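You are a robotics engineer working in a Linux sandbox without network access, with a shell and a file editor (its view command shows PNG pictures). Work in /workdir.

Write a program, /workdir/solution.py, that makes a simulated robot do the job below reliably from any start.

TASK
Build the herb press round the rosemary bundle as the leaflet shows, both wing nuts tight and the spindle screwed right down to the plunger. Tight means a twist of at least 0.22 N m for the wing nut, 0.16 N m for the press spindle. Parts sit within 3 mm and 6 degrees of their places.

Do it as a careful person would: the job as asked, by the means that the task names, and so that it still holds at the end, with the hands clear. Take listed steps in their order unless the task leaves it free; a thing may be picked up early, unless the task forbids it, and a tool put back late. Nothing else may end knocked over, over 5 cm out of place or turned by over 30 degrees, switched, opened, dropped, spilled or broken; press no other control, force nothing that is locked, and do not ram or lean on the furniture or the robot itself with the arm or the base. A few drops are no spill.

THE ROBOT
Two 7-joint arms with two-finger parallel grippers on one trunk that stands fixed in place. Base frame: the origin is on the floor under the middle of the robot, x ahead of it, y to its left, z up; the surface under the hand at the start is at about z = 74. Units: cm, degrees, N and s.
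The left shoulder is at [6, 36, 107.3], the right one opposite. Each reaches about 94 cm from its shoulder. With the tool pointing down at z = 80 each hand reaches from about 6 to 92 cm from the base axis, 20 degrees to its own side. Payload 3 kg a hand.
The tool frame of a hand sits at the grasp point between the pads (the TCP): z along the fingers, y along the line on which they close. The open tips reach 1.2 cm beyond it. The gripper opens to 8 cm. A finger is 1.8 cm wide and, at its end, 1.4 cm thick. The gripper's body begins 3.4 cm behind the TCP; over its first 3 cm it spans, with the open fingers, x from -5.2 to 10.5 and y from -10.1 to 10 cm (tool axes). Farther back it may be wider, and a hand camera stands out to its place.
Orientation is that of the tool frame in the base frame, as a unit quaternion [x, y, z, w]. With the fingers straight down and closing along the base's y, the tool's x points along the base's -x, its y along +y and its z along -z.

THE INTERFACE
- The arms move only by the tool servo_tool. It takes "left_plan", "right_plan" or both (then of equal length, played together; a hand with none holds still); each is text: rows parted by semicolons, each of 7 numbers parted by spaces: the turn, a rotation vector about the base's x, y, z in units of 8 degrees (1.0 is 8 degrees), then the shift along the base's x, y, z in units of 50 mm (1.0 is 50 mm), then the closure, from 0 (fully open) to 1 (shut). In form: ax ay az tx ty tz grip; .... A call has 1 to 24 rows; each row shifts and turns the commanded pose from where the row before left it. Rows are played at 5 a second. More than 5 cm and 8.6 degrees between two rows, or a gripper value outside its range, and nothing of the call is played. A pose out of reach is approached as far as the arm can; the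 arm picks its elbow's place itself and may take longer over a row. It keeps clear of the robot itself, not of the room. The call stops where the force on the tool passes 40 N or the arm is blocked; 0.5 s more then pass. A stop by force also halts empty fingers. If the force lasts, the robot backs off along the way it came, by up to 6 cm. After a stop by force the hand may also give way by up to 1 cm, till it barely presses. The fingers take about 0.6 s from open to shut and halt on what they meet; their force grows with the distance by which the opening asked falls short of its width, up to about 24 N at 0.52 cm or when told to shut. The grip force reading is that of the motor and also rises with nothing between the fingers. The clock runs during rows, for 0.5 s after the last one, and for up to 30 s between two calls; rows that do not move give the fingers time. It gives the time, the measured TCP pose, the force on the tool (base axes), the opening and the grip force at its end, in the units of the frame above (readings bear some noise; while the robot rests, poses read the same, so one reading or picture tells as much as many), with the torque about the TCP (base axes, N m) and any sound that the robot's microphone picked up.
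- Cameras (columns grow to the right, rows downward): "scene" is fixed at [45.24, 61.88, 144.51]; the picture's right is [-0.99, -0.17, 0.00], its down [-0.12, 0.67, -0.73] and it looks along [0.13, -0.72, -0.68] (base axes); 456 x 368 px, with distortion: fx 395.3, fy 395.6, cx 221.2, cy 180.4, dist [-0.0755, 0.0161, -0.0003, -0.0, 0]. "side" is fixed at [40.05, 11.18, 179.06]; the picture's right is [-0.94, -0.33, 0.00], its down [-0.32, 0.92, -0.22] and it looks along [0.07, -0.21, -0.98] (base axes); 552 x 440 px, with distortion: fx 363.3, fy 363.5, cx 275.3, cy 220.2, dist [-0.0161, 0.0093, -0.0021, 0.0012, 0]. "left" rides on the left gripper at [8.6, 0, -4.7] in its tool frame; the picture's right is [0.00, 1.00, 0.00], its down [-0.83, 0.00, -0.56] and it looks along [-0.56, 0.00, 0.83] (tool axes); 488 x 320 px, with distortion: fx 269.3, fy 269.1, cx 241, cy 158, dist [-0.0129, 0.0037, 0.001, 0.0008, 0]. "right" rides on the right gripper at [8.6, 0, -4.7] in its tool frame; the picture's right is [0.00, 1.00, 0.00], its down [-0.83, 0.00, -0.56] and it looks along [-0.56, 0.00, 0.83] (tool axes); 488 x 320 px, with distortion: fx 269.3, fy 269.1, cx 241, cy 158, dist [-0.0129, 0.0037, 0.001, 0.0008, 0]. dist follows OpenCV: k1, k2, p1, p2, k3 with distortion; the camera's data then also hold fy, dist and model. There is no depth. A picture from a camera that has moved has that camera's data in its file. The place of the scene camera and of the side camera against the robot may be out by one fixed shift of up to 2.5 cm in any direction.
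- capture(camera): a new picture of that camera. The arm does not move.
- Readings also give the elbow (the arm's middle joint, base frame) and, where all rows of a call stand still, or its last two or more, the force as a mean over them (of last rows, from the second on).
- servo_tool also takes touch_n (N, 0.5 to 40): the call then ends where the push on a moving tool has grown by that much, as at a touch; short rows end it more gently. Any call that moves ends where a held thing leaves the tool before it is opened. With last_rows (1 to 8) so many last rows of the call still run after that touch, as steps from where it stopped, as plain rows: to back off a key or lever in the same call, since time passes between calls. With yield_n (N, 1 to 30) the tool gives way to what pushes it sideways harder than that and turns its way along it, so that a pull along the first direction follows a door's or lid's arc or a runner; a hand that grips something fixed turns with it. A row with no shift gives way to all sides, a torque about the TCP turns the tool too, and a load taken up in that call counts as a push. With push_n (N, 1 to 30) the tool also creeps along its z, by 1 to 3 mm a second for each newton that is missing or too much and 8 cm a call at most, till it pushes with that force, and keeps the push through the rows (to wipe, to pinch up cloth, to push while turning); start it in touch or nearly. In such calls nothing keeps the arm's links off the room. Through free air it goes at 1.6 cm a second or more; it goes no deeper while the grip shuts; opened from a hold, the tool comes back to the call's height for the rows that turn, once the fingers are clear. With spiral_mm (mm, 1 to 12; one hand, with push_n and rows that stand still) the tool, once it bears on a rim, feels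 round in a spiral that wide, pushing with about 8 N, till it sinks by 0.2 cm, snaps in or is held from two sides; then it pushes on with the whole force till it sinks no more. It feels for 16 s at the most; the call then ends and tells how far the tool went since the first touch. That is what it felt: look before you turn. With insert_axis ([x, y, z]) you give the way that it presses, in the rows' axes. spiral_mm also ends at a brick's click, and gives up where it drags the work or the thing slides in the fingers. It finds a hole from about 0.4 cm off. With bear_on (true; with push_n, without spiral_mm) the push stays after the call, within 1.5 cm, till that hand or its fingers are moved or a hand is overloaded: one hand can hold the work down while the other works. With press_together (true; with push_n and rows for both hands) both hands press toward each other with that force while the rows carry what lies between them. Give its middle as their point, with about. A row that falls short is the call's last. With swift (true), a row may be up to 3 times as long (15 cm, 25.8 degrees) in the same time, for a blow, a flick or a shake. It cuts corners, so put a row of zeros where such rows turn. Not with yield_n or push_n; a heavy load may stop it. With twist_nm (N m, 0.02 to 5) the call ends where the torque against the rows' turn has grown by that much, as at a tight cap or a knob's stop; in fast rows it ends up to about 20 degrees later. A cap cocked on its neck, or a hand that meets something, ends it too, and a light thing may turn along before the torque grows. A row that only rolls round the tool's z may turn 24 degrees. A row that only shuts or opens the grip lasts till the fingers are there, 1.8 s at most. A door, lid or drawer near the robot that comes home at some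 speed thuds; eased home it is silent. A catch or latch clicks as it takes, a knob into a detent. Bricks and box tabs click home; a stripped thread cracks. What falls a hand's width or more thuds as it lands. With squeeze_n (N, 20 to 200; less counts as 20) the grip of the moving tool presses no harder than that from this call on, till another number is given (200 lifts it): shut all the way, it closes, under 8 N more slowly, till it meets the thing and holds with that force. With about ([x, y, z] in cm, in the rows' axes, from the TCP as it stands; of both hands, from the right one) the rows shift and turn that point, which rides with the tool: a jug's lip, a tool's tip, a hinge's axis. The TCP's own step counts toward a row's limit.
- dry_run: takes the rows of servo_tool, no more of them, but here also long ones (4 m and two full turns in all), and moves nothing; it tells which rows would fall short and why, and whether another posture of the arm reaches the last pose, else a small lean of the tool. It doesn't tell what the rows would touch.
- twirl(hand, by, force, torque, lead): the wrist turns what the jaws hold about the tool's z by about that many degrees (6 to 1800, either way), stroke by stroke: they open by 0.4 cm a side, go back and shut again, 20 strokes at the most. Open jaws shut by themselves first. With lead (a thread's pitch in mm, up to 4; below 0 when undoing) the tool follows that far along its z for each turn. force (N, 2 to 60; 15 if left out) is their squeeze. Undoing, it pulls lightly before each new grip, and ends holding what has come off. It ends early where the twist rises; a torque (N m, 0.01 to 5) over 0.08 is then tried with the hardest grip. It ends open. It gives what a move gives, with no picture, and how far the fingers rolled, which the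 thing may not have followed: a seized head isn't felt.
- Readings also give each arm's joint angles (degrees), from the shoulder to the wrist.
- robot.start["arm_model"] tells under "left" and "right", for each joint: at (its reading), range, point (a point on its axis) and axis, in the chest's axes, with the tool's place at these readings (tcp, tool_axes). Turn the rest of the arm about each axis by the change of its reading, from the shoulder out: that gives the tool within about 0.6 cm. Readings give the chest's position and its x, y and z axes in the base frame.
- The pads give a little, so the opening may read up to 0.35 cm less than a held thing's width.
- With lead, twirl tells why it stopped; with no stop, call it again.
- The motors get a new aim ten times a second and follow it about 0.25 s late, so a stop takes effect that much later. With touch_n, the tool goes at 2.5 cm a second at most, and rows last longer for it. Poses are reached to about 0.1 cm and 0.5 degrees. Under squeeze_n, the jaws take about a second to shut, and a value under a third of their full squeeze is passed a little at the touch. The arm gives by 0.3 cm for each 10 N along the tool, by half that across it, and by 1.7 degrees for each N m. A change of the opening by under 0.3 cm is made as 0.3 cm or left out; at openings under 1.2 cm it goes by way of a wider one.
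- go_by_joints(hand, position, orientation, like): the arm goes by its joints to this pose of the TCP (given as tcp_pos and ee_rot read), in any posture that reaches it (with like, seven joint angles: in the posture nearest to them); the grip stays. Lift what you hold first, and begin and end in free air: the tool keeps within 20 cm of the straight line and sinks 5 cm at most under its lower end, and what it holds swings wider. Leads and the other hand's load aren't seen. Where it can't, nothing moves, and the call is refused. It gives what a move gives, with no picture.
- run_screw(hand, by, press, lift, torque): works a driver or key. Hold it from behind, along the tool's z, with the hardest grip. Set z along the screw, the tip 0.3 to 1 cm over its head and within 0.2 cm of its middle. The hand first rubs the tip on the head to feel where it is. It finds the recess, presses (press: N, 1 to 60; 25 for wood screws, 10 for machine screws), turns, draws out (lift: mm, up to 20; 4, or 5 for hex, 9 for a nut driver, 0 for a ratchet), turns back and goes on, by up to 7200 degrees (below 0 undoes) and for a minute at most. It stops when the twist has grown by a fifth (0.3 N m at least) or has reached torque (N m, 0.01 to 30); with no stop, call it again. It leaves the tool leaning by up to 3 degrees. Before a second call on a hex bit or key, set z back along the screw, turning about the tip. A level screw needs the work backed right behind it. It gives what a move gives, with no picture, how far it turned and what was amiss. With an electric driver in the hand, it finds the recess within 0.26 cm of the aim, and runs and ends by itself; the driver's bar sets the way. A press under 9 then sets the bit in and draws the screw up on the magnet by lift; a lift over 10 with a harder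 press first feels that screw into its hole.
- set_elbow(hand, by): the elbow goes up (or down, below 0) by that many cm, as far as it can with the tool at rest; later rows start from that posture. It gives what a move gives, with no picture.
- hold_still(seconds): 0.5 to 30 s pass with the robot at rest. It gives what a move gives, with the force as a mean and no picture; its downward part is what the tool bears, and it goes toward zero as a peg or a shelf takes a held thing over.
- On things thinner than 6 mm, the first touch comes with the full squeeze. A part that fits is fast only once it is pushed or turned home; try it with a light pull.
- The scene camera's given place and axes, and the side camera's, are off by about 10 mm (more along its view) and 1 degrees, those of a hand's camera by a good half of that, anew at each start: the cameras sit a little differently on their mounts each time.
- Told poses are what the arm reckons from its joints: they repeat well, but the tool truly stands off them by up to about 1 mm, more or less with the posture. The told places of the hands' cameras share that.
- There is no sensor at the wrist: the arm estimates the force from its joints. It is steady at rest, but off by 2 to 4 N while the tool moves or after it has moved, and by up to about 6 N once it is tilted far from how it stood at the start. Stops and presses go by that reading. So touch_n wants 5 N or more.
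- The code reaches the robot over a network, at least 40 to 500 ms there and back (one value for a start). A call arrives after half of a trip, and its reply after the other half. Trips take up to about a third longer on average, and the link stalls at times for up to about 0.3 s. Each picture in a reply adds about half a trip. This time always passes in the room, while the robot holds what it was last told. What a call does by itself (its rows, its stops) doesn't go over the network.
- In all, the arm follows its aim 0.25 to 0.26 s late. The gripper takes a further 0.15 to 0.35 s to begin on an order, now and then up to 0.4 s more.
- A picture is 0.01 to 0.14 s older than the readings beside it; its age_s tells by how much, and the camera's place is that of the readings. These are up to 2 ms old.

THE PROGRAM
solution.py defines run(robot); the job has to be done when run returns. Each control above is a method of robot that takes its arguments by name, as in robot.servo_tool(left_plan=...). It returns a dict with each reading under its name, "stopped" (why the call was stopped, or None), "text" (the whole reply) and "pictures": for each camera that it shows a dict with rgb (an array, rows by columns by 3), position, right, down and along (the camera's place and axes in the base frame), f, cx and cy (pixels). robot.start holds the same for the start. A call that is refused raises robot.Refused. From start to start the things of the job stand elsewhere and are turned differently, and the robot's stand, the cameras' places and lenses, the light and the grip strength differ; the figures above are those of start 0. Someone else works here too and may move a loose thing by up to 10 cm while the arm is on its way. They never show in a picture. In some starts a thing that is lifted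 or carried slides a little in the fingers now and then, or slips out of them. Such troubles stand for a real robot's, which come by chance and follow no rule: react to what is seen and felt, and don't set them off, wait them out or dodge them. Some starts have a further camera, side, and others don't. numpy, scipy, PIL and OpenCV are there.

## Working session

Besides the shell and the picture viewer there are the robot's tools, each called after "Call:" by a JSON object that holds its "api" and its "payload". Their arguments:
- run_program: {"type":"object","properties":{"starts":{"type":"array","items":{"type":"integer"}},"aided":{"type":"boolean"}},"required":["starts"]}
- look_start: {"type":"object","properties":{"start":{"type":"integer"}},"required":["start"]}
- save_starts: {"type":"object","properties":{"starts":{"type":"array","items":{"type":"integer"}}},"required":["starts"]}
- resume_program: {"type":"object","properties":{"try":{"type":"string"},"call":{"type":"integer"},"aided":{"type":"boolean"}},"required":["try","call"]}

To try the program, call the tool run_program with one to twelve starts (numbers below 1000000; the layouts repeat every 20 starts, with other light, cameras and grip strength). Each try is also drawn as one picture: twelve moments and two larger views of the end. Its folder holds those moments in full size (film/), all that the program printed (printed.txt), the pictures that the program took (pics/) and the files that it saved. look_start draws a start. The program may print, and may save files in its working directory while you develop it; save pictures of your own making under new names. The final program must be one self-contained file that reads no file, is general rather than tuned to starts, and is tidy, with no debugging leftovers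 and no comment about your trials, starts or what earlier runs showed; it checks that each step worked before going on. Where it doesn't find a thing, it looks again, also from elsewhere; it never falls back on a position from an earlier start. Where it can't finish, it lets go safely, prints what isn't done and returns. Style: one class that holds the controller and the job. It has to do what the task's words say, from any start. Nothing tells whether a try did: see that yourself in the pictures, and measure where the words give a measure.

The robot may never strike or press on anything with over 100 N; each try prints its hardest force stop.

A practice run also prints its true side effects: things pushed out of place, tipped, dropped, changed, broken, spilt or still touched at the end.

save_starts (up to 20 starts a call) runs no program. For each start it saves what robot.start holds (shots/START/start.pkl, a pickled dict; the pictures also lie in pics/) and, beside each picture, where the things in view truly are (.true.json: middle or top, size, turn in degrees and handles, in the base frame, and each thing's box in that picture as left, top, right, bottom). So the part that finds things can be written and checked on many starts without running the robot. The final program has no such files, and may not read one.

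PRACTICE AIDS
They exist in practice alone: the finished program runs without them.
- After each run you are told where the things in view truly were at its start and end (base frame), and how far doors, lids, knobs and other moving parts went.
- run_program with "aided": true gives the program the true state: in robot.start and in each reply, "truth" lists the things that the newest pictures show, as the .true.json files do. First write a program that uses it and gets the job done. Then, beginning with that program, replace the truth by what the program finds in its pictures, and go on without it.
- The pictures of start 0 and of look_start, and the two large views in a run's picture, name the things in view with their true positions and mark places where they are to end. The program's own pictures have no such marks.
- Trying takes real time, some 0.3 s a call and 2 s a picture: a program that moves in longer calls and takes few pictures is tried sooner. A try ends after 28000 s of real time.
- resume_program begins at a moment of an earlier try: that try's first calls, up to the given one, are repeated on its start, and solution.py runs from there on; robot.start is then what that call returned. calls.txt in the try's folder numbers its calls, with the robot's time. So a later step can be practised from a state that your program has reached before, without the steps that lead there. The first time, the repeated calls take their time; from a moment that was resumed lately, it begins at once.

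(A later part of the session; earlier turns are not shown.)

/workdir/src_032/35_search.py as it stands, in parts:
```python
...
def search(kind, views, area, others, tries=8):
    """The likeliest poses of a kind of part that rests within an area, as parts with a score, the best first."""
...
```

Call:
{"api": "run_program", "payload": {"starts": [321,323,326,328,331,332,336,338,320,325,333,339], "aided": true}}

```text
start 321: the program ran to its end; ended at 717 s after 423 calls; force stops 0; side effects: none; picture: runs/033_start321/film.png
truly, at the start (base frame, cm): press base middle [58.7, -4.3, 81.5], turned 26.0 degrees; drip pan middle [47.9, 17.8, 76.3], turned -179.0 degrees; drain disc middle [48.4, 32.4, 75.8], turned 139.0 degrees; sieve tube middle [69.6, 33.9, 77.8], turned 16.0 degrees; rosemary bundle middle [70.9, 23.9, 77.3], turned -93.0 degrees; red plunger middle [59.9, 18.6, 76.5], turned 42.0 degrees; wooden crossbar middle [51.7, -36.8, 75.7], turned -96.0 degrees; black sleeve middle [67.5, -26.9, 80.3], turned -91.0 degrees; black sleeve middle [67.3, -33.9, 80.3], turned -91.0 degrees; wing nut middle [58.9, -24.6, 75.6], turned -85.0 degrees; wing nut middle [60.7, -37.1, 75.6], turned -37.0 degrees; press spindle middle [71.1, -41.0, 76.4], turned 0.0 degrees; parts board middle [60.3, -35.7, 76.1], turned -91.0 degrees; parts board middle [58.7, 31.5, 74.4], turned -94.0 degrees
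truly, at the end (base frame, cm): press base middle [58.7, -4.3, 81.5], turned 26.0 degrees; drip pan middle [58.7, -4.3, 77.2], turned 91.0 degrees; drain disc middle [58.7, -4.3, 77.0], turned 77.0 degrees; sieve tube middle [58.8, -4.3, 80.2], turned -127.0 degrees; rosemary bundle middle [58.9, -4.3, 79.7], turned -92.0 degrees; red plunger middle [58.9, -4.3, 83.9], turned -21.0 degrees; wooden crossbar middle [58.8, -4.3, 87.5], turned -154.0 degrees; black sleeve middle [51.7, -7.7, 81.1], turned -97.0 degrees; black sleeve middle [65.7, -0.9, 81.1], turned -90.0 degrees; wing nut middle [58.9, -24.6, 75.6], turned -85.0 degrees; wing nut middle [60.7, -37.1, 75.6], turned -37.0 degrees; press spindle middle [71.1, -41.0, 76.4], turned 0.0 degrees; parts board middle [60.3, -35.7, 76.1], turned -91.0 degrees; parts board middle [58.7, 31.5, 74.4], turned -94.0 degrees; folded teal t-shirt middle [65.3, 69.6, 76.9], turned -89.0 degrees; folded grey t-shirt middle [67.0, 70.1, 74.9], turned -91.0 degrees
Stopped: enough.
Not fitted: nut, nut, spindle.
t 716.7 real 1574 MB 410

start 323: the program ran to its end; ended at 786 s after 414 calls; force stops 1, the hardest at 40 N; side effects: none; picture: runs/033_start323/film.png
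truly, at the start (base frame, cm): press base middle [76.7, 2.9, 81.5], turned -10.0 degrees; drip pan middle [59.7, 23.2, 76.4], turned 114.0 degrees; drain disc middle [86.0, 33.1, 75.8], turned 88.0 degrees; sieve tube middle [75.1, 42.2, 77.8], turned 31.0 degrees; rosemary bundle middle [76.0, 29.1, 77.3], turned -55.0 degrees; red plunger middle [75.8, 19.2, 76.5], turned 97.0 degrees; wooden crossbar middle [69.4, -38.9, 75.7], turned -58.0 degrees; black sleeve middle [81.0, -17.8, 80.3], turned -92.0 degrees; black sleeve middle [80.7, -24.8, 80.3], turned -92.0 degrees; wing nut middle [70.1, -13.3, 75.6], turned -171.0 degrees; wing nut middle [72.8, -22.9, 75.6], turned -155.0 degrees; press spindle middle [85.0, -28.8, 76.4], turned 89.0 degrees; parts board middle [73.6, -26.5, 76.1], turned -92.0 degrees; parts board middle [74.7, 31.9, 74.4], turned -96.0 degrees
truly, at the end (base frame, cm): press base middle [67.0, 2.0, 81.5], turned -24.0 degrees; drip pan middle [67.1, 2.0, 77.2], turned 115.0 degrees; drain disc middle [67.1, 1.9, 77.0], turned -166.0 degrees; sieve tube middle [67.1, 1.9, 80.2], turned 145.0 degrees; rosemary bundle middle [67.1, 2.0, 79.7], turned -107.0 degrees; red plunger middle [79.6, -3.1, 75.5], turned 158.0 degrees; wooden crossbar middle [69.3, -38.9, 75.7], turned -57.0 degrees; black sleeve middle [64.3, -18.6, 80.3], turned -93.0 degrees; black sleeve middle [80.5, -24.7, 80.3], turned -92.0 degrees; wing nut middle [61.6, -26.1, 75.6], turned -80.0 degrees; wing nut middle [72.7, -22.9, 75.6], turned -155.0 degrees; press spindle middle [84.9, -28.7, 76.4], turned 88.0 degrees; parts board middle [74.8, 31.9, 74.4], turned -96.0 degrees
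Stopped: no hand can get at the plunger.
Not fitted: plunger, sleeve, sleeve, crossbar, nut, nut, spindle.
t 785.8 real 1622 MB 328

start 326: the program ran to its end; ended at 546 s after 311 calls; force stops 0; side effects: none; picture: runs/033_start326/film.png
truly, at the start (base frame, cm): press base middle [71.8, -2.2, 81.5], turned 108.0 degrees; drip pan middle [57.2, 23.2, 76.4], turned 96.0 degrees; drain disc middle [53.4, 40.1, 75.7], turned -138.0 degrees; sieve tube middle [54.3, 12.6, 77.5], turned -79.0 degrees; rosemary bundle middle [79.1, 30.3, 77.3], turned 176.0 degrees; red plunger middle [79.1, 19.4, 76.5], turned -163.0 degrees; wooden crossbar middle [59.4, -37.8, 75.7], turned 115.0 degrees; black sleeve middle [75.5, -22.1, 80.3], turned -80.0 degrees; black sleeve middle [76.7, -29.0, 80.3], turned -80.0 degrees; wing nut middle [62.1, -22.3, 75.6], turned -58.0 degrees; wing nut middle [67.6, -32.1, 75.9], turned -80.0 degrees; press spindle middle [69.8, -40.8, 76.4], turned 114.0 degrees; parts board middle [70.2, -32.2, 76.1], turned -80.0 degrees
truly, at the end (base frame, cm): press base middle [71.8, -2.2, 81.5], turned 108.0 degrees; drip pan middle [71.9, -2.2, 77.2], turned 111.0 degrees; drain disc middle [71.9, -2.2, 77.0], turned -127.0 degrees; sieve tube middle [71.9, -2.2, 80.2], turned -74.0 degrees; rosemary bundle middle [71.8, -2.1, 79.7], turned -142.0 degrees; red plunger middle [87.2, -2.4, 75.5], turned 45.0 degrees; wooden crossbar middle [59.4, -37.8, 75.7], turned 115.0 degrees; black sleeve middle [75.5, -22.1, 80.3], turned -80.0 degrees; black sleeve middle [76.7, -29.0, 80.3], turned -80.0 degrees; wing nut middle [62.1, -22.3, 75.6], turned -58.0 degrees; wing nut middle [67.6, -32.1, 75.9],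 turned -80.0 degrees; press spindle middle [69.8, -40.8, 76.4], turned 114.0 degrees; parts board middle [70.2, -32.2, 76.1], turned -80.0 degrees; parts board middle [69.1, 26.7, 74.4], turned -89.0 degrees
Stopped: no hand can get at the plunger.
Not fitted: plunger, sleeve, sleeve, crossbar, nut, nut, spindle.
t 546.0 real 1206 MB 398

start 328: the program ran to its end; ended at 2726 s after 1459 calls; force stops 0; side effects: none; picture: runs/033_start328/film.png
truly, at the start (base frame, cm): press base middle [62.9, -7.2, 81.5], turned 143.0 degrees; drip pan middle [61.3, 20.4, 76.4], turned 158.0 degrees; drain disc middle [74.8, 29.7, 75.8], turned -2.0 degrees; sieve tube middle [53.6, 35.9, 77.8], turned 94.0 degrees; rosemary bundle middle [71.6, 17.5, 77.3], turned 15.0 degrees; red plunger middle [64.8, 9.4, 76.5], turned -8.0 degrees; wooden crossbar middle [80.1, -42.0, 75.7], turned -69.0 degrees; black sleeve middle [70.8, -30.0, 80.3], turned -84.0 degrees; black sleeve middle [71.6, -36.9, 80.3], turned -84.0 degrees; wing nut middle [51.6, -31.6, 75.6], turned -86.0 degrees; wing nut middle [61.1, -46.4, 75.6], turned 7.0 degrees; press spindle middle [71.0, -49.5, 76.4], turned 127.0 degrees; parts board middle [64.6, 22.2, 74.4], turned -100.0 degrees; parts board middle [64.9, -39.7, 76.1], turned -84.0 degrees; leaflet middle [94.8, -6.7, 87.3], turned -91.0 degrees
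truly, at the end (base frame, cm): press base middle [62.9, -7.2, 81.5], turned 143.0 degrees; drip pan middle [63.0, -7.2, 77.2], turned 160.0 degrees; drain disc middle [63.1, -7.3, 77.0], turned -19.0 degrees; sieve tube middle [54.9, 13.8, 77.8], turned 117.0 degrees; rosemary bundle middle [71.6, 17.5, 77.3], turned 15.0 degrees; red plunger middle [64.8, 9.4, 76.5], turned -8.0 degrees; wooden crossbar middle [80.1, -42.0, 75.7], turned -69.0 degrees; black sleeve middle [70.8, -30.0, 80.3], turned -84.0 degrees; black sleeve middle [71.6, -36.9, 80.3], turned -84.0 degrees; wing nut middle [51.6, -31.6, 75.6], turned -86.0 degrees; wing nut middle [61.1, -46.4, 75.6], turned 7.0 degrees; press spindle middle [71.0, -49.5, 76.4], turned 127.0 degrees; parts board middle [64.9, -39.7, 76.1], turned -84.0 degrees; folded teal t-shirt middle [70.3, 64.6, 76.9], turned -89.0 degrees; folded grey t-shirt middle [72.0, 65.1, 74.9], turned -91.0 degrees; parts board middle [64.6, 22.2, 74.4], turned -100.0 degrees
Stopped: the tube won't go into its place.
Not fitted: tube, bundle, plunger, sleeve, sleeve, crossbar, nut, nut, spindle.
t 2726.1 real 6868 MB 284

start 331: the program ran to its end; ended at 1018 s after 556 calls; force stops 0; side effects: none; picture: runs/033_start331/film.png
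truly, at the start (base frame, cm): press base middle [63.8, 2.8, 81.5], turned -89.0 degrees; drip pan middle [45.0, 26.7, 76.4], turned -115.0 degrees; drain disc middle [60.0, 26.6, 75.8], turned -75.0 degrees; sieve tube middle [66.2, 45.3, 77.8], turned 89.0 degrees; rosemary bundle middle [69.1, 28.7, 77.3], turned -15.0 degrees; red plunger middle [72.6, 17.8, 76.2], turned 137.0 degrees; wooden crossbar middle [46.9, -37.0, 75.7], turned 130.0 degrees; black sleeve middle [65.8, -20.6, 80.3], turned -87.0 degrees; black sleeve middle [66.2, -27.6, 80.3], turned -87.0 degrees; wing nut middle [53.6, -23.5, 75.6], turned 167.0 degrees; wing nut middle [59.4, -30.7, 75.6], turned 148.0 degrees; press spindle middle [69.7, -35.3, 76.4], turned 118.0 degrees; parts board middle [59.4, -30.0, 76.1], turned -87.0 degrees; parts board middle [57.7, 32.8, 74.4], turned -92.0 degrees; leaflet middle [90.8, -8.4, 87.3], turned -88.0 degrees
truly, at the end (base frame, cm): press base middle [63.8, 2.8, 81.5], turned -89.0 degrees; drip pan middle [63.8, 2.8, 77.2], turned -137.0 degrees; drain disc middle [63.8, 2.8, 77.0], turned -81.0 degrees; sieve tube middle [63.8, 2.9, 80.2], turned 92.0 degrees; rosemary bundle middle [63.8, 2.9, 79.7], turned 123.0 degrees; red plunger middle [62.8, 27.7, 76.5], turned 128.0 degrees; wooden crossbar middle [46.9, -37.0, 75.7], turned 130.0 degrees; black sleeve middle [65.8, -20.6, 80.3], turned -87.0 degrees; black sleeve middle [66.2, -27.6, 80.3], turned -87.0 degrees; wing nut middle [53.6, -23.5, 75.6], turned 167.0 degrees; wing nut middle [59.4, -30.7, 75.6], turned 148.0 degrees; press spindle middle [69.7, -35.3, 76.4], turned 118.0 degrees; parts board middle [57.7, 32.8, 74.4], turned -92.0 degrees; parts board middle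 [59.4, -30.0, 76.1], turned -87.0 degrees; folded teal t-shirt middle [65.3, 74.6, 76.9], turned -89.0 degrees; folded grey t-shirt middle [67.0, 75.1, 74.9], turned -91.0 degrees
Stopped: the plunger won't go into its place.
Not fitted: plunger, sleeve, sleeve, crossbar, nut, nut, spindle.
t 1017.8 real 1985 MB 324

start 332: the program ran to its end; ended at 638 s after 355 calls; force stops 0; side effects: none; picture: runs/033_start332/film.png
truly, at the start (base frame, cm): press base middle [70.9, -12.3, 81.5], turned 165.0 degrees; drip pan middle [55.3, 11.2, 76.4], turned 95.0 degrees; drain disc middle [72.6, 30.0, 75.8], turned 137.0 degrees; sieve tube middle [66.2, 5.9, 77.8], turned -154.0 degrees; rosemary bundle middle [76.9, 19.2, 77.3], turned 71.0 degrees; red plunger middle [84.5, 13.7, 76.5], turned 76.0 degrees; wooden crossbar middle [59.9, -41.8, 75.7], turned -95.0 degrees; black sleeve middle [78.5, -35.4, 80.3], turned -95.0 degrees; black sleeve middle [77.9, -42.4, 80.3], turned -95.0 degrees; wing nut middle [72.1, -36.6, 75.6], turned 16.0 degrees; wing nut middle [67.6, -47.8, 75.6], turned 135.0 degrees; press spindle middle [75.2, -57.7, 75.9], turned -90.0 degrees; parts board middle [69.8, 18.5, 74.4], turned -84.0 degrees; parts board middle [70.7, -43.8, 76.1], turned -95.0 degrees
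truly, at the end (base frame, cm): press base middle [68.9, -10.0, 81.5], turned 157.0 degrees; drip pan middle [68.9, -10.0, 77.2], turned 120.0 degrees; drain disc middle [68.9, -9.9, 77.0], turned 156.0 degrees; sieve tube middle [68.9, -9.9, 80.2], turned -154.0 degrees; rosemary bundle middle [68.9, -9.8, 79.7], turned 72.0 degrees; red plunger middle [86.2, 3.6, 75.5], turned -163.0 degrees; wooden crossbar middle [59.9, -41.8, 75.7], turned -95.0 degrees; black sleeve middle [78.5, -35.4, 80.3], turned -95.0 degrees; black sleeve middle [77.9, -42.4, 80.3], turned -95.0 degrees; wing nut middle [72.1, -36.6, 75.6], turned 16.0 degrees; wing nut middle [67.6, -47.8, 75.6], turned 135.0 degrees; press spindle middle [75.2, -57.7, 75.9], turned -90.0 degrees; parts board middle [70.7, -43.8, 76.1], turned -95.0 degrees; folded teal t-shirt middle [75.3, 59.6, 76.9], turned -89.0 degrees; folded grey t-shirt middle [77.0, 60.1, 74.9], turned -91.0 degrees
Stopped: no hand can get at the plunger.
Not fitted: plunger, sleeve, sleeve, crossbar, nut, nut, spindle.
t 637.7 real 1306 MB 408

start 336: the program ran to its end; ended at 3972 s after 2111 calls; force stops 0; side effects: none; picture: runs/033_start336/film.png
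truly, at the start (base frame, cm): press base middle [68.8, 1.9, 81.5], turned -27.0 degrees; drip pan middle [59.2, 20.4, 76.4], turned -2.0 degrees; drain disc middle [55.7, 43.4, 75.8], turned 166.0 degrees; sieve tube middle [73.4, 43.8, 77.8], turned 29.0 degrees; rosemary bundle middle [70.6, 26.8, 77.3], turned -53.0 degrees; red plunger middle [74.7, 17.5, 76.2], turned -12.0 degrees; wooden crossbar middle [49.6, -16.2, 75.5], turned -97.0 degrees; black sleeve middle [72.5, -18.1, 80.3], turned -97.0 degrees; black sleeve middle [71.6, -25.1, 80.3], turned -97.0 degrees; wing nut middle [63.9, -18.3, 75.6], turned 70.0 degrees; wing nut middle [59.9, -32.0, 75.6], turned 118.0 degrees; press spindle middle [68.8, -36.6, 76.4], turned 144.0 degrees; parts board middle [64.3, 32.9, 74.4], turned -94.0 degrees; parts board middle [64.4, -26.1, 76.1], turned -97.0 degrees
truly, at the end (base frame, cm): press base middle [68.8, 1.9, 81.5], turned -27.0 degrees; drip pan middle [68.7, 2.0, 77.2], turned -12.0 degrees; drain disc middle [68.7, 2.0, 77.0], turned 156.0 degrees; sieve tube middle [91.4, 58.9, 76.5], turned 57.0 degrees; rosemary bundle middle [70.6, 26.8, 77.3], turned -53.0 degrees; red plunger middle [63.1, 23.5, 76.5], turned -12.0 degrees; wooden crossbar middle [49.6, -16.2, 75.5], turned -97.0 degrees; black sleeve middle [72.5, -18.1, 80.3], turned -97.0 degrees; black sleeve middle [71.6, -25.1, 80.3], turned -97.0 degrees; wing nut middle [63.9, -18.3, 75.6], turned 70.0 degrees; wing nut middle [59.9, -32.0, 75.6], turned 118.0 degrees; press spindle middle [68.8, -36.6, 76.4], turned 144.0 degrees; parts board middle [64.3, 32.9, 74.4], turned -94.0 degrees; parts board middle [64.4, -26.1, 76.1], turned -97.0 degrees
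Stopped: the tube won't go into its place.
Not fitted: tube, bundle, plunger, sleeve, sleeve, crossbar, nut, nut, spindle.
t 3972.1 real 6004 MB 728

start 338: the program ran to its end; ended at 745 s after 396 calls; force stops 0; side effects: none; picture: runs/033_start338/film.png
truly, at the start (base frame, cm): press base middle [68.6, -13.6, 81.5], turned 38.0 degrees; drip pan middle [76.0, 9.6, 76.4], turned 85.0 degrees; drain disc middle [53.7, 31.8, 75.8], turned -114.0 degrees; sieve tube middle [61.7, 27.4, 77.8], turned -172.0 degrees; rosemary bundle middle [63.6, 17.3, 77.3], turned -40.0 degrees; red plunger middle [66.2, 10.4, 76.5], turned -91.0 degrees; wooden crossbar middle [49.8, -47.7, 75.6], turned 106.0 degrees; black sleeve middle [72.2, -32.5, 80.3], turned -87.0 degrees; black sleeve middle [72.6, -39.4, 80.3], turned -87.0 degrees; wing nut middle [53.5, -29.4, 75.6], turned 161.0 degrees; wing nut middle [60.2, -40.0, 75.6], turned 105.0 degrees; press spindle middle [66.0, -50.1, 76.5], turned -93.0 degrees; parts board middle [63.4, 19.5, 74.4], turned -91.0 degrees; parts board middle [65.7, -41.9, 76.1], turned -87.0 degrees
truly, at the end (base frame, cm): press base middle [66.3, -11.5, 81.5], turned 37.0 degrees; drip pan middle [66.3, -11.5, 77.2], turned 92.0 degrees; drain disc middle [66.3, -11.6, 77.0], turned -114.0 degrees; sieve tube middle [76.6, 41.6, 76.5], turned 30.0 degrees; rosemary bundle middle [63.6, 17.2, 77.3], turned -40.0 degrees; red plunger middle [66.2, 10.4, 76.5], turned -91.0 degrees; wooden crossbar middle [49.8, -47.7, 75.6], turned 106.0 degrees; black sleeve middle [72.2, -32.5, 80.3], turned -87.0 degrees; black sleeve middle [72.6, -39.4, 80.3], turned -87.0 degrees; wing nut middle [53.5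, -29.4, 75.6], turned 161.0 degrees; wing nut middle [60.2, -40.0, 75.6], turned 105.0 degrees; press spindle middle [66.0, -50.1, 76.5], turned -93.0 degrees; parts board middle [65.7, -41.9, 76.1], turned -87.0 degrees; folded teal t-shirt middle [70.4, 59.7, 76.9], turned -88.0 degrees; folded grey t-shirt middle [72.1, 60.2, 74.9], turned -91.0 degrees
Stopped: the tube won't go into its place.
Not fitted: tube, bundle, plunger, sleeve, sleeve, crossbar, nut, nut, spindle.
t 744.5 real 1455 MB 444

start 320: the program ran to its end; ended at 852 s after 486 calls; force stops 1, the hardest at 40 N; side effects: none; picture: runs/033_start320/film.png
truly, at the start (base frame, cm): press base middle [67.1, -14.5, 81.5], turned 77.0 degrees; drip pan middle [47.1, 20.8, 76.4], turned -82.0 degrees; drain disc middle [72.7, 10.5, 75.8], turned 24.0 degrees; sieve tube middle [60.8, 27.9, 77.8], turned 63.0 degrees; rosemary bundle middle [69.9, 19.7, 77.3], turned 152.0 degrees; red plunger middle [63.9, 8.5, 76.5], turned -78.0 degrees; wooden crossbar middle [49.8, -44.9, 75.7], turned -86.0 degrees; black sleeve middle [67.2, -35.6, 80.3], turned -86.0 degrees; black sleeve middle [67.7, -42.6, 80.3], turned -86.0 degrees; wing nut middle [61.2, -33.8, 75.6], turned -163.0 degrees; wing nut middle [61.7, -42.4, 75.6], turned 18.0 degrees; press spindle middle [77.1, -46.2, 76.0], turned 22.0 degrees; parts board middle [60.8, -45.1, 76.1], turned -86.0 degrees; parts board middle [59.1, 16.7, 74.4], turned -78.0 degrees
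truly, at the end (base frame, cm): press base middle [66.0, -12.8, 81.5], turned 75.0 degrees; drip pan middle [66.0, -12.8, 77.2], turned -94.0 degrees; drain disc middle [66.0, -12.8, 77.0], turned 51.0 degrees; sieve tube middle [66.0, -12.8, 80.2], turned -46.0 degrees; rosemary bundle middle [66.0, -12.8, 79.7], turned 33.0 degrees; red plunger middle [66.0, -12.7, 83.9], turned -106.0 degrees; wooden crossbar middle [66.0, -12.7, 87.5], turned -105.0 degrees; black sleeve middle [64.0, -20.3, 81.1], turned -89.0 degrees; black sleeve middle [67.9, -5.3, 81.1], turned 8.0 degrees; wing nut middle [61.0, -33.8, 75.6], turned -163.0 degrees; wing nut middle [61.4, -42.5, 75.6], turned 18.0 degrees; press spindle middle [77.0, -45.1, 76.0], turned 78.0 degrees; parts board middle [60.9, -45.0, 76.1], turned -86.0 degrees; folded teal t-shirt middle [65.3, 59.6, 76.9], turned -89.0 degrees; folded grey t-shirt middle [67.0, 60.1, 74.9], turned -91.0 degrees
Stopped: enough.
Not fitted: nut, nut, spindle.
t 852.2 real 1796 MB 323

start 325: the program ran to its end; ended at 946 s after 437 calls; force stops 0; side effects: none; picture: runs/033_start325/film.png
truly, at the start (base frame, cm): press base middle [58.5, -14.2, 81.5], turned 140.0 degrees; drip pan middle [47.6, 12.5, 76.4], turned 35.0 degrees; drain disc middle [54.7, 24.3, 75.8], turned -148.0 degrees; sieve tube middle [64.4, 20.7, 77.8], turned -66.0 degrees; rosemary bundle middle [61.5, 13.8, 77.3], turned -102.0 degrees; red plunger middle [62.0, 4.3, 76.5], turned 59.0 degrees; wooden crossbar middle [47.8, -45.8, 75.7], turned 88.0 degrees; black sleeve middle [67.1, -32.7, 80.3], turned -87.0 degrees; black sleeve middle [67.5, -39.7, 80.3], turned -87.0 degrees; wing nut middle [54.7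, -39.5, 75.6], turned -101.0 degrees; wing nut middle [58.1, -41.7, 75.9], turned -87.0 degrees; press spindle middle [65.9, -56.1, 76.0], turned -27.0 degrees; parts board middle [58.8, 15.4, 74.4], turned -102.0 degrees; parts board middle [60.7, -42.1, 76.1], turned -87.0 degrees; leaflet middle [91.6, -5.1, 87.3], turned -95.0 degrees
truly, at the end (base frame, cm): press base middle [58.5, -14.2, 81.5], turned 140.0 degrees; drip pan middle [58.5, -14.2, 77.2], turned 28.0 degrees; drain disc middle [58.6, -14.2, 77.0], turned 165.0 degrees; sieve tube middle [58.6, -14.2, 80.2], turned 10.0 degrees; rosemary bundle middle [58.5, -14.2, 79.7], turned 125.0 degrees; red plunger middle [58.6, -14.2, 83.9], turned 32.0 degrees; wooden crossbar middle [58.6, -14.3, 87.5], turned 140.0 degrees; black sleeve middle [64.5, -19.3, 81.1], turned -88.0 degrees; black sleeve middle [52.5, -9.2, 81.1], turned -87.0 degrees; wing nut middle [54.8, -39.3, 75.6], turned -97.0 degrees; wing nut middle [58.1, -41.7, 75.9], turned -87.0 degrees; press spindle middle [76.9, -57.4, 75.6], turned 94.0 degrees; parts board middle [60.7, -42.1, 76.1], turned -87.0 degrees; folded teal t-shirt middle [65.3, 59.6, 76.9], turned -89.0 degrees
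Stopped: enough.
Not fitted: nut, nut, spindle.
t 946.2 real 1902 MB 395

start 333: the program ran to its end; ended at 829 s after 450 calls; force stops 0; side effects: none; picture: runs/033_start333/film.png
truly, at the start (base frame, cm): press base middle [55.3, 9.6, 81.5], turned -129.0 degrees; drip pan middle [50.7, 34.7, 76.4], turned -88.0 degrees; drain disc middle [52.0, 46.3, 75.8], turned -170.0 degrees; sieve tube middle [63.0, 50.6, 77.8], turned -157.0 degrees; rosemary bundle middle [69.4, 41.7, 77.3], turned -138.0 degrees; red plunger middle [68.2, 30.6, 76.5], turned -47.0 degrees; wooden crossbar middle [51.1, -20.0, 75.7], turned 83.0 degrees; black sleeve middle [65.4, -8.9, 80.3], turned -85.0 degrees; black sleeve middle [66.0, -15.9, 80.3], turned -85.0 degrees; wing nut middle [59.1, -9.2, 75.6], turned -26.0 degrees; wing nut middle [60.1, -19.5, 75.6], turned 21.0 degrees; press spindle middle [69.6, -21.6, 76.4], turned 119.0 degrees; parts board middle [59.1, -18.5, 76.1], turned -85.0 degrees; parts board middle [58.4, 41.1, 74.4], turned -88.0 degrees; leaflet middle [90.3, 3.2, 87.3], turned -85.0 degrees
truly, at the end (base frame, cm): press base middle [55.3, 9.6, 81.5], turned -129.0 degrees; drip pan middle [55.4, 9.6, 77.2], turned -165.0 degrees; drain disc middle [55.3, 9.6, 77.0], turned 141.0 degrees; sieve tube middle [55.3, 9.7, 80.2], turned -21.0 degrees; rosemary bundle middle [55.2, 9.7, 79.7], turned -51.0 degrees; red plunger middle [55.3, 9.7, 83.9], turned 124.0 degrees; wooden crossbar middle [55.4, 9.6, 87.5], turned 51.0 degrees; black sleeve middle [60.2, 15.6, 81.1], turned -91.0 degrees; black sleeve middle [50.5, 3.5, 81.1], turned -80.0 degrees; wing nut middle [59.1, -9.2, 75.6], turned -26.0 degrees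; wing nut middle [60.1, -19.5, 75.6], turned 21.0 degrees; press spindle middle [69.6, -21.6, 76.4], turned 119.0 degrees; parts board middle [58.4, 41.0, 74.4], turned -88.0 degrees; parts board middle [59.1, -18.5, 76.1], turned -85.0 degrees
Stopped: enough.
Not fitted: nut, nut, spindle.
t 829.4 real 1817 MB 327

start 339: the program ran to its end; ended at 735 s after 437 calls; force stops 0; side effects: press herbs was dropped, not set down; press basket was dropped, not set down; press bar was dropped, not set down; picture: runs/033_start339/film.png
truly, at the start (base frame, cm): press base middle [69.2, 9.0, 81.5], turned 0.0 degrees; drip pan middle [62.1, 25.7, 76.4], turned -59.0 degrees; drain disc middle [50.1, 48.4, 75.8], turned 41.0 degrees; sieve tube middle [59.6, 51.4, 77.5], turned -11.0 degrees; rosemary bundle middle [66.5, 40.6, 77.3], turned -164.0 degrees; red plunger middle [76.4, 30.9, 76.5], turned 42.0 degrees; wooden crossbar middle [50.5, -11.4, 75.7], turned -117.0 degrees; black sleeve middle [72.4, -12.2, 80.3], turned -90.0 degrees; black sleeve middle [72.4, -19.2, 80.3], turned -90.0 degrees; wing nut middle [62.0, -6.3, 74.8], turned -145.0 degrees; wing nut middle [60.1, -22.8, 75.6], turned -2.0 degrees; press spindle middle [64.5, -34.7, 75.9], turned -25.0 degrees; parts board middle [65.4, -21.2, 76.1], turned -90.0 degrees; parts board middle [64.7, 36.3, 74.4], turned -91.0 degrees
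truly, at the end (base frame, cm): press base middle [60.1, 9.3, 81.5], turned 20.0 degrees; drip pan middle [60.1, 9.4, 77.2], turned -9.0 degrees; drain disc middle [60.2, 9.3, 77.0], turned 38.0 degrees; sieve tube middle [60.2, 9.3, 80.2], turned -82.0 degrees; rosemary bundle middle [60.0, 9.3, 79.7], turned 53.0 degrees; red plunger middle [60.3, 9.3, 83.9], turned 35.0 degrees; wooden crossbar middle [60.2, 9.3, 87.5], turned -160.0 degrees; black sleeve middle [67.5, 12.0, 81.1], turned -87.0 degrees; black sleeve middle [52.8, 6.6, 81.1], turned -93.0 degrees; wing nut middle [62.0, -6.3, 74.8], turned -145.0 degrees; wing nut middle [60.1, -22.8, 75.6], turned -2.0 degrees; press spindle middle [64.5, -34.7, 75.9], turned -25.0 degrees; parts board middle [64.7, 36.3, 74.4], turned -91.0 degrees; parts board middle [65.4, -21.2, 76.1], turned -90.0 degrees
Stopped: enough.
Not fitted: nut, nut, spindle.
t 734.6 real 1672 MB 323
```

```bash
cd /workdir; python an.py '033_*' | cut -c1-330
```

```text
033_start320 
  base: g FORCE35 
  pan t97 n43: g >base g heard:thud75 
  disc t156 n76: F g >pan g heard:thud114 
  tube t222 n115: F g >board g >disc g heard:thud173 
  bundle t321 n174: F g sd >board g >board g >tube el g- 
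  plunger t491 n268: F g >tube 
  sleeve t561 n306: g MISS(spindle) >base F(spindle) g heard:thud345 
  sleeve t631 n346: F g m- >base m- p- sd >board m- p- >board m- p- >board m- p- >board m- p- >board m- p- >board m- p- >board m- p- >board m- p- >board m- p- >board m- p- >board m- p- F el g >base g heard:thud447 
  crossbar t789 n448: F g >base i- 
  end 852.2 real 1796 ['nut', 'nut', 'spindle']
033_start321 
  pan t34 n27: el g >base el g heard:thud62 
  disc t119 n63: F g >pan F(tube) g 
  tube t188 n107: F WIDE el el g >disc el F(bundle) g heard:thud205 
  bundle t356 n206: F el g >tube g heard:thud255 
  plunger t446 n256: F g sd >board p- >board p- >board p- >board MISS(plunger) c- F g >tube 
  sleeve t553 n320: g >base g 
  sleeve t608 n354: F g >base g heard:thud392 
  crossbar t667 n393: F el el g >base 
  end 716.7 real 1574 ['nut', 'nut', 'spindle']
033_start323 
  base: el g el g FORCE52 el 
  disc t175 n82: g >board g >pan g heard:thud132 
  tube t256 n133: F g- F g- F g sd >board g >disc g short217 heard:thud218 
  bundle t398 n219: F g sd >board g >tube g heard:thud283 
  plunger t516 n284: F ROOM F ROOM g sd >board F ROOM g sd >board p- >board p- >board p- >board p- >board F ROOM g sd >board F el ROOM F ROOM 
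  RuntimeError: no hand can get at the plunger 
  end 785.8 real 1622 ['plunger', 'sleeve', 'sleeve', 'crossbar', 'nut', 'nut', 'spindle']
033_start325 
  pan t45 n27: g >base g heard:thud59 
  disc t139 n60: F el g >pan el g 
  tube t219 n100: F el WIDE g sd >board el g >disc g 
  bundle t491 n225: F g >tube el g g- 
  plunger t645 n297: F el g >tube 
  sleeve t733 n336: g >base g heard:thud369 
  sleeve t804 n370: F g >base g heard:thud408 
  crossbar t884 n409: F g >base 
  end 946.2 real 1902 ['nut', 'nut', 'spindle']
033_start326 
  pan t38 n27: g >base g heard:thud60 
  disc t119 n61: F g >pan g heard:thud98 
  tube t181 n99: F g >disc SLIP116 p- F g >disc el g MISS(plunger) 
  bundle t266 n156: F WIDE el F(plunger) MISS(nut) g >tube F(nut) el el g heard:thud260 
  plunger t450 n261: F ROOM F ROOM F ROOM F ROOM F ROOM F ROOM 
  RuntimeError: no hand can get at the plunger 
  end 546.0 real 1206 ['plunger', 'sleeve', 'sleeve', 'crossbar', 'nut', 'nut', 'spindle']
033_start328 
  pan t43 n27: g >base el SLIP40 p- F el g >base el g el heard:thud93 
  disc t209 n94: F el el el el el el g >pan el el g el heard:thud152 
  tube t328 n153: F g >disc el i- c- i- c- i- c- i- p- sd >board p- >board g >disc i- i- i- i- p- sd >board g >disc i- i- i- i- p- sd >board g >disc i- i- i- i- p- sd >board g >disc i- i- i- i- p- sd >board g >disc i- i- i- i- p- sd >board g >disc i- i- i- i- p- sd >board g >disc i- i- i- i- p- sd >board p- >board g >disc i- i- 
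  RuntimeError: the tube won't go into its place 
  end 2726.1 real 6868 ['tube', 'bundle', 'plunger', 'sleeve', 'sleeve', 'crossbar', 'nut', 
033_start331 
  pan t39 n27: g >base g heard:thud59 
  disc t123 n60: F g- F g >pan g heard:thud125 
  tube t244 n126: F g >disc SLIP143 p- F g >disc g heard:thud181 
  bundle t338 n182: F g >board el c- F g >tube g short265 heard:thud266 
  plunger t491 n267: F g sd >board p- >board p- >board p- >board p- >board p- >board p- >board p- >board p- >board p- >board SLIP295 p- F g sd >board p- >board p- >board p- >board p- >board p- >board p- >board p- >board p- >board p- >board g sd >board p- >board p- >board p- >board p- >board p- >board p- >board p- >board p- >boar
  RuntimeError: the plunger won't go into its place 
  end 1017.8 real 1985 ['plunger', 'sleeve', 'sleeve', 'crossbar', 'nut', 'nut', 'spindle']
033_start332 
  base: el g el 
  pan t97 n45: g >base g heard:thud77 
  disc t151 n78: F g >pan g short115 heard:thud116 
  tube t216 n117: F MISS(nut) WIDE F(nut) el g sd >board g >disc g short246 heard:thud247 
  bundle t445 n248: F g >tube g heard:thud303 
  plunger t538 n304: F el ROOM F ROOM F ROOM F ROOM F ROOM F ROOM 
  RuntimeError: no hand can get at the plunger 
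  end 637.7 real 1306 ['plunger', 'sleeve', 'sleeve', 'crossbar', 'nut', 'nut', 'spindle']
033_start333 
  pan t40 n27: el g >base g heard:thud61 
  disc t130 n62: F g- F el g >pan g heard:thud127 
  tube t246 n128: F g >board g >disc F(bundle) el g 
  bundle t365 n196: F MISS(plunger) F(plunger) g sd >board c- F g >tube c- F g heard:thud286 
  plunger t535 n287: F el g sd >board p- >board p- >board p- >board p- >board p- >board p- >board MISS(plunger) c- F g >tube 
  sleeve t644 n349: g >base g heard:thud382 
  sleeve t707 n383: F g >base g heard:thud421 
  crossbar t776 n422: F el g >base 
  end 829.4 real 1817 ['nut', 'nut', 'spindle']
033_start336 
  pan t35 n27: el g >base g heard:thud60 
  disc t116 n61: F g >pan g short97 heard:thud98 
  tube t179 n99: F WIDE WIDE el ROOM F WIDE el WIDE el MISS(tube) c- g- F WIDE el el WIDE el el el g- F el el el MISS(plunger) el el WIDE short554 el WIDE short608 el MISS(tube) c- g- F(plunger) F WIDE short698 el WIDE short740 el ROOM g sd >board c- F(plunger) F WIDE short849 el WIDE short903 el MISS(tube) c- g- F WIDE short981
  RuntimeError: the tube won't go into its place 
  end 3972.1 real 6004 ['tube', 'bundle', 'plunger', 'sleeve', 'sleeve', 'crossbar', 'nut', 
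033_start338 
  base: g 
  pan t101 n43: g >base g heard:thud75 
  disc t158 n76: F g >pan SLIP93 p- F el g 
  tube t225 n114: F g SLIP142 F WIDE el g- F g- F el g- F g- F g- F g- F g- F g- F g- F g- F g- F g- F g- 
  RuntimeError: the tube won't go into its place el 
  end 744.5 real 1455 ['tube', 'bundle', 'plunger', 'sleeve', 'sleeve', 'crossbar', 'nut', '
033_start339 
  base: el g el g 
  pan t126 n60: g >base el g heard:thud92 
  disc t177 n93: F g >pan g el heard:thud131 
  tube t236 n132: F g >board c- F g >disc F(bundle) g heard:thud203 
  bundle t352 n204: F g >board el g >tube g g heard:thud297 
  plunger t509 n298: F g >tube 
  sleeve t567 n335: g >base g heard:thud368 
  sleeve t624 n369: F g >base g heard:thud408 
  crossbar t686 n409: F el g >base 
  end 734.6 real 1672 ['nut', 'nut', 'spindle']
```

```bash
cd /workdir; cat > t69.py <<'E'
import glob,re,sys
for d in sorted(glob.glob('runs/'+sys.argv[1])):
    L=open(d+'/out.txt').read().split('\n'); out=[]
    for i,l in enumerate(L):
        s=l.strip()
        if s.startswith('DROP'):
            k=s.split()[1]; at=[float(x) for x in re.findall(r'-?\d+\.\d+',s)]
            nxt=next((x.strip() for x in L[i:] if x.strip().startswith('< find') and k in x),'')
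            m=re.search(r'= (\w+) \w+ \[(.*?)\] tilt (\S+).*ERR \[(.*?)\] ttilt (\S+)',nxt)
            if m:
                c=[float(x) for x in m.group(2).split()]; e=[float(x) for x in m.group(4).split()]; t=[a-b for a,b in zip(c,e)]
                out.append(f'{k} z{at[2]:.0f}>[{t[0]:.0f},{t[1]:.0f},{t[2]:.1f}] d{((t[0]-at[0])**2+(t[1]-at[1])**2)**.5:.0f} t{m.group(5)}'+('' if max(map(abs,e))<.5 else ' MISFOUND')+('' if m.group(1)=='True' else ' LOST'))
    print(d[-3:],' | '.join(out))
E
python t69.py '033_*'
```

```text
320 disc z93>[70,2,75.0] d0 t0 | tube z90>[63,18,77.3] d2 t90 | bundle z91>[69,10,76.9] d1 t90 | sleeve z92>[74,-38,75.7] d7 t90 MISFOUND | crossbar z93>[53,-39,75.7] d0 t0
321 disc z93>[52,20,75.8] d0 t0 | tube z91>[42,9,76.5] d26 t90 | bundle z90>[66,12,76.1] d1 t90 | plunger z89>[47,18,75.5] d14 t115 | sleeve z91>[67,-23,80.3] d0 t0 | crossbar z89>[52,-33,75.7] d0 t0
323 tube z90>[71,25,77.3] d1 t90 | bundle z91>[73,15,76.1] d2 t90 | plunger z91>[80,-3,75.5] d17 t115
325 disc z89>[55,19,75.8] d0 t0 | tube z88>[81,10,76.5] d18 t90 | bundle z91>[49,-5,76.1] d16 t90 | sleeve z93>[63,-30,80.3] d0 t0 | crossbar z90>[51,-36,75.7] d0 t0
326 disc z93>[59,28,75.8] d1 t0 | tube z89>[58,8,76.5] d0 t90 | bundle z91>[58,6,76.1] d23 t90 | plunger z88>[87,-2,75.5] d21 t115
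328 disc z91>[72,25,75.8] d5 t180 | tube z91>[57,22,77.3] d0 t90
331 disc z89>[61,22,75.8] d0 t0 | tube z89>[64,41,77.8] d3 t0 | bundle z88>[68,24,76.9] d1 t90 | plunger z91>[80,22,75.5] d12 t115
332 disc z93>[72,24,75.8] d0 t0 | tube z90>[88,-16,76.5] d27 t90 | bundle z89>[74,15,77.3] d2 t0 | plunger z88>[86,4,75.5] d7 t115
333 disc z92>[53,32,75.8] d0 t0 | tube z90>[62,45,77.3] d0 t90 | bundle z88>[57,23,76.0] d10 t90 | plunger z90>[75,15,75.5] d13 t115 | sleeve z93>[64,-0,79.5] d0 t0 | crossbar z88>[52,-11,76.1] d0 t2
336 disc z91>[59,33,75.8] d0 t0 | tube z89>[91,59,76.5] d34 t90 MISFOUND
338 disc z92>[57,22,75.8] d0 t0 | tube z89>[57,30,77.3] d13 t90
339 disc z89>[52,43,75.8] d0 t0 | tube z90>[61,41,77.3] d0 t90 | bundle z91>[64,26,76.9] d1 t90 | plunger z89>[81,18,75.7] d12 t0 | sleeve z95>[70,-1,79.5] d0 t0 | crossbar z92>[53,-6,76.1] d0 t3
```

```bash
cd /workdir; cat > rd.sh <<'E'
#!/bin/bash
# rd.sh RUN from-regex first last [width]
awk -v pat="$2" '$0~pat{c=1} c' runs/$1/out.txt | grep -vE '^ *- (stroke|follow|lower)|look_closer|look_round|twist_nm|- plan .* = None' | sed -E 's/ r=[0-9]+//; s/stopped in row [0-9]+( \((right|left) hand\))?: //; s/; the commanded pose is now the measured one//; s/ x \[[^]]*\]//; s/ q=\[[^]]*\]//; s/the force on the tool changed by as much as was asked/touch/; s/ yaw -?[0-9]+\/-?[0-9]+//g; s/ sc 1.00//g' | sed -E 's/^( *(> grasp|- plan|- confirm) \w+) \[[^]]*\] tilt [0-9.]+( sc [0-9.]+)? ERR \[[^]]*\] ttilt [0-9]+/\1/' | uniq | sed -n "$3,$4p" | cut -c1-${5:-200}
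E
chmod +x rd.sh; ./rd.sh 033_start331 'DROP plunger' 1 90
```

```text
DROP plunger [70.76 13.31 90.96]
. 266 l1  p=[70.65, 13.29, 90.95] F=[-0.5, -2.1, -1.0] M=-0.1 w=8.01 g=0.1  heard: thud
> install plunger [70.44 13.58 90.11] tilt 23.4 sc 0.00 ERR [-10.06 -9.12 14.61] ttilt 115 on tube [0.0 0.0 5.0] t=491.9 n=267
  > find plunger [70.44 13.58 90.11] tilt 23.4 sc 0.00 ERR [-10.06 -9.12 14.61] ttilt 115 t=491.9 n=267
  < find = True plunger [80.14 21.56 75.49] tilt 114.6 ERR [0.04 0.06 -0.01] ttilt 115
  - plan plunger list2 = way(l [79.0 21.8 76.0] lean 0 roll 46 str 66 glean -115 at [0.0 0.0 0.4] cost 9.2) 
  > grasp plunger way(l [79.0 21.8 76.0] lean 0 roll 46 str 66 glean -115 at [0.0 0.0 0.4] cost 9.2) t=528.6 n=286
    - confirm plunger view90 = True plunger [80.15 21.57 75.47] tilt 114.7 ERR [0.05 0.07 -0.03] ttilt 115 rate 1.2
    . 289 l1  p=[78.98, 21.81, 80.43] F=[-1.0, -2.5, 1.8] M=0.04 w=6.0 g=0.0  
    . 290 l10 {'touch_n': 9} p=[79.0, 21.78, 75.91] F=[0.0, -0.5, 0.9] M=0.05 w=6.0 g=0.0  
    . 291 l1 {'squeeze_n': 200} p=[79.0, 21.78, 75.91] F=[0.0, -0.3, 0.7] M=0.04 w=4.18 g=29.1  
  < grasp = True 
  . 292 l5 {'touch_n': 15} p=[78.98, 21.76, 81.92] F=[0.0, -0.6, -0.5] M=-0.1 w=4.18 g=28.8  
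  - measure_load view91 = True plunger [80.16 21.56 81.38] tilt 114.9 ERR [0.16 0.06 -0.12] ttilt 115 held [0.36 0.00 -0.17] ax [-0.91 -0.00 0.42] 1.01 []
  > set_down on tube [0.0 0.0 5.0] t=544.6 n=293
    > put on left board [-10.0 -12.0 0.8] t=544.6 n=293
    < put = False 
    > put on left board [-7.5 -12.0 0.8] t=544.6 n=293
    < put = False 
    > put on left board [-5.0 -12.0 0.8] t=544.6 n=293
    < put = False 
    > put on left board [-10.0 -12.0 0.8] t=544.6 n=293
    < put = False 
    > put on left board [-7.5 -12.0 0.8] t=544.6 n=293
    < put = False 
    > put on left board [-5.0 -12.0 0.8] t=544.6 n=293
    < put = False 
    > put on left board [-10.0 -12.0 0.8] t=544.6 n=293
    < put = False 
    > put on left board [-7.5 -12.0 0.8] t=544.6 n=293
    < put = False 
    > put on left board [-5.0 -12.0 0.8] t=544.6 n=293
    < put = False 
    > put on left board [-10.0 -12.0 0.8] t=544.6 n=293
      . 295 l14  p=[74.67, 21.73, 87.89] F=[-0.4, -0.3, 1.4] M=0.01 w=0.0 g=23.1 STOP heard: thud | the held thing left the tool
    < put = False 
  < set_down = None 
  > find plunger [75.85 22.04 87.38] tilt 114.9 sc 0.00 ERR [13.55 1.44 10.88] ttilt 180 t=548.3 n=296
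  < find = True plunger [62.39 20.42 76.23] tilt 169.3 ERR [0.09 -0.18 -0.27] ttilt 180
  - plan plunger list1 = way(l [62.3 20.7 77.5] lean 51 roll 132 str 47 glean -140 at [0.0 0.0 0.4] cost 10.1) 
  > grasp plunger way(l [62.3 20.7 77.5] lean 51 roll 132 str 47 glean -140 at [0.0 0.0 0.4] cost 10.1) t=586.8 n=315
    - confirm plunger view102 = True plunger [62.28 20.55 76.34] tilt 175.6 ERR [-0.02 -0.05 -0.16] ttilt 180 rate 1.38
    . 320 l10 {'touch_n': 9} p=[62.42, 20.6, 77.66] F=[1.0, -2.3, 2.6] M=-0.22 w=5.97 g=0.1  
    . 321 l1 {'squeeze_n': 200} p=[62.42, 20.6, 77.67] F=[1.0, -2.3, 2.6] M=-0.22 w=4.15 g=29.3  
  < grasp = True 
  . 322 l5 {'touch_n': 15} p=[62.38, 20.59, 83.69] F=[0.7, -0.6, -0.4] M=0.01 w=4.13 g=28.9  
  - measure_load view103 = True plunger [62.29 20.47 82.10] tilt 175.7 ERR [-0.01 -0.03 -0.40] ttilt 180 held [0.10 0.01 -0.06] ax [-0.64 0.00 0.77] 1.36 []
  > set_down on tube [0.0 0.0 5.0] t=608.4 n=323
    > put on left board [-10.0 -4.5 0.8] t=608.4 n=323
    < put = False 
    > put on left board [-10.0 -7.0 0.8] t=608.4 n=323
    < put = False 
    > put on left board [-10.0 -2.0 0.8] t=608.4 n=323
    < put = False 
    > put on left board [-10.0 -4.5 0.8] t=608.4 n=323
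    < put = False 
    > put on left board [-10.0 -7.0 0.8] t=608.4 n=323
    < put = False 
    > put on left board [-10.0 -2.0 0.8] t=608.4 n=323
    < put = False 
    > put on left board [-10.0 -4.5 0.8] t=608.4 n=323
    < put = False 
    > put on left board [-10.0 -7.0 0.8] t=608.4 n=323
    < put = False 
    > put on left board [-10.0 -2.0 0.8] t=608.4 n=323
    < put = False 
    > put on left board [-10.0 -4.5 0.8] t=608.4 n=323
      - measure_load view104 = True plunger [61.94 22.69 79.29] tilt 175.7 ERR [-0.06 -0.01 -0.41] ttilt 180 held [0.10 0.01 -0.06] ax [-0.64 0.00 0.77] 1.34 []
      . 327 l1  p=[61.99, 22.8, 81.0] F=[0.3, -1.1, 1.3] M=0.01 w=4.13 g=28.4  
      > insert left [62.00 22.81 78.44] on left board [-10.0 -4.5 0.8] [0.00 0.00 0.00] t=615.0 n=327
        . 328 l5 {'touch_n': 8} p=[61.96, 22.81, 79.08] F=[0.3, -1.2, 1.8] M=0.08 w=4.13 g=28.3  
          . 329 l5 {'touch_n': 6} p=[61.97, 22.83, 78.35] F=[1.5, 0.3, 1.9] M=-0.27 w=4.13 g=28.9  
      < insert = True 
    < put = True 
    > let_go on left board [-10.0 -4.5 0.8] t=618.5 n=329
      . 330 l1  p=[61.97, 22.83, 78.36] F=[1.5, 0.2, 2.2] M=-0.26 w=6.04 g=0.1  
      . 332 l1  p=[61.93, 22.79, 85.37] F=[1.6, -0.1, 0.9] M=-0.15 w=8.01 g=0.1  
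      - confirm plunger view105 = True plunger [61.92 22.68 76.56] tilt 175.7 ERR [-0.08 -0.02 0.06] ttilt 180 rate 1.29
    < let_go = None 
  < set_down = None 
  - plan plunger list1 = way(l [62.0 22.8 77.9] lean 44 roll 89 str 56 glean -140 at [0.0 0.0 0.4] cost 9.1) 
  > grasp plunger way(l [62.0 22.8 77.9] lean 44 roll 89 str 56 glean -140 at [0.0 0.0 0.4] cost 9.1) t=623.0 n=334
    - confirm plunger view106 = True plunger [61.91 22.66 76.56] tilt 175.7 ERR [-0.09 -0.04 0.06] ttilt 180 rate 1.26
    . 337 l1  p=[61.91, 22.76, 82.42] F=[-1.3, -0.6, 2.3] M=0.03 w=6.0 g=0.1  
    . 338 l10 {'touch_n': 9} p=[61.96, 22.82, 77.92] F=[1.2, -0.9, 1.7] M=-0.11 w=6.0 g=0.1  
    . 339 l1 {'squeeze_n': 200} p=[61.96, 22.82, 77.9] F=[1.3, -0.9, 1.7] M=-0.09 w=4.15 g=29.0  
  < grasp = True 
  . 340 l5 {'touch_n': 15} p=[61.93, 22.86, 83.92] F=[-0.7, 0.2, -0.2] M=0.01 w=4.15 g=28.9  
  - measure_load view107 = True plunger [61.84 22.71 82.31] tilt 175.7 ERR [-0.06 0.01 -0.19] ttilt 180 held [0.10 0.01 -0.06] ax [-0.64 0.00 0.77] 1.35 []
  > set_down on tube [0.0 0.0 5.0] t=638.9 n=341
```

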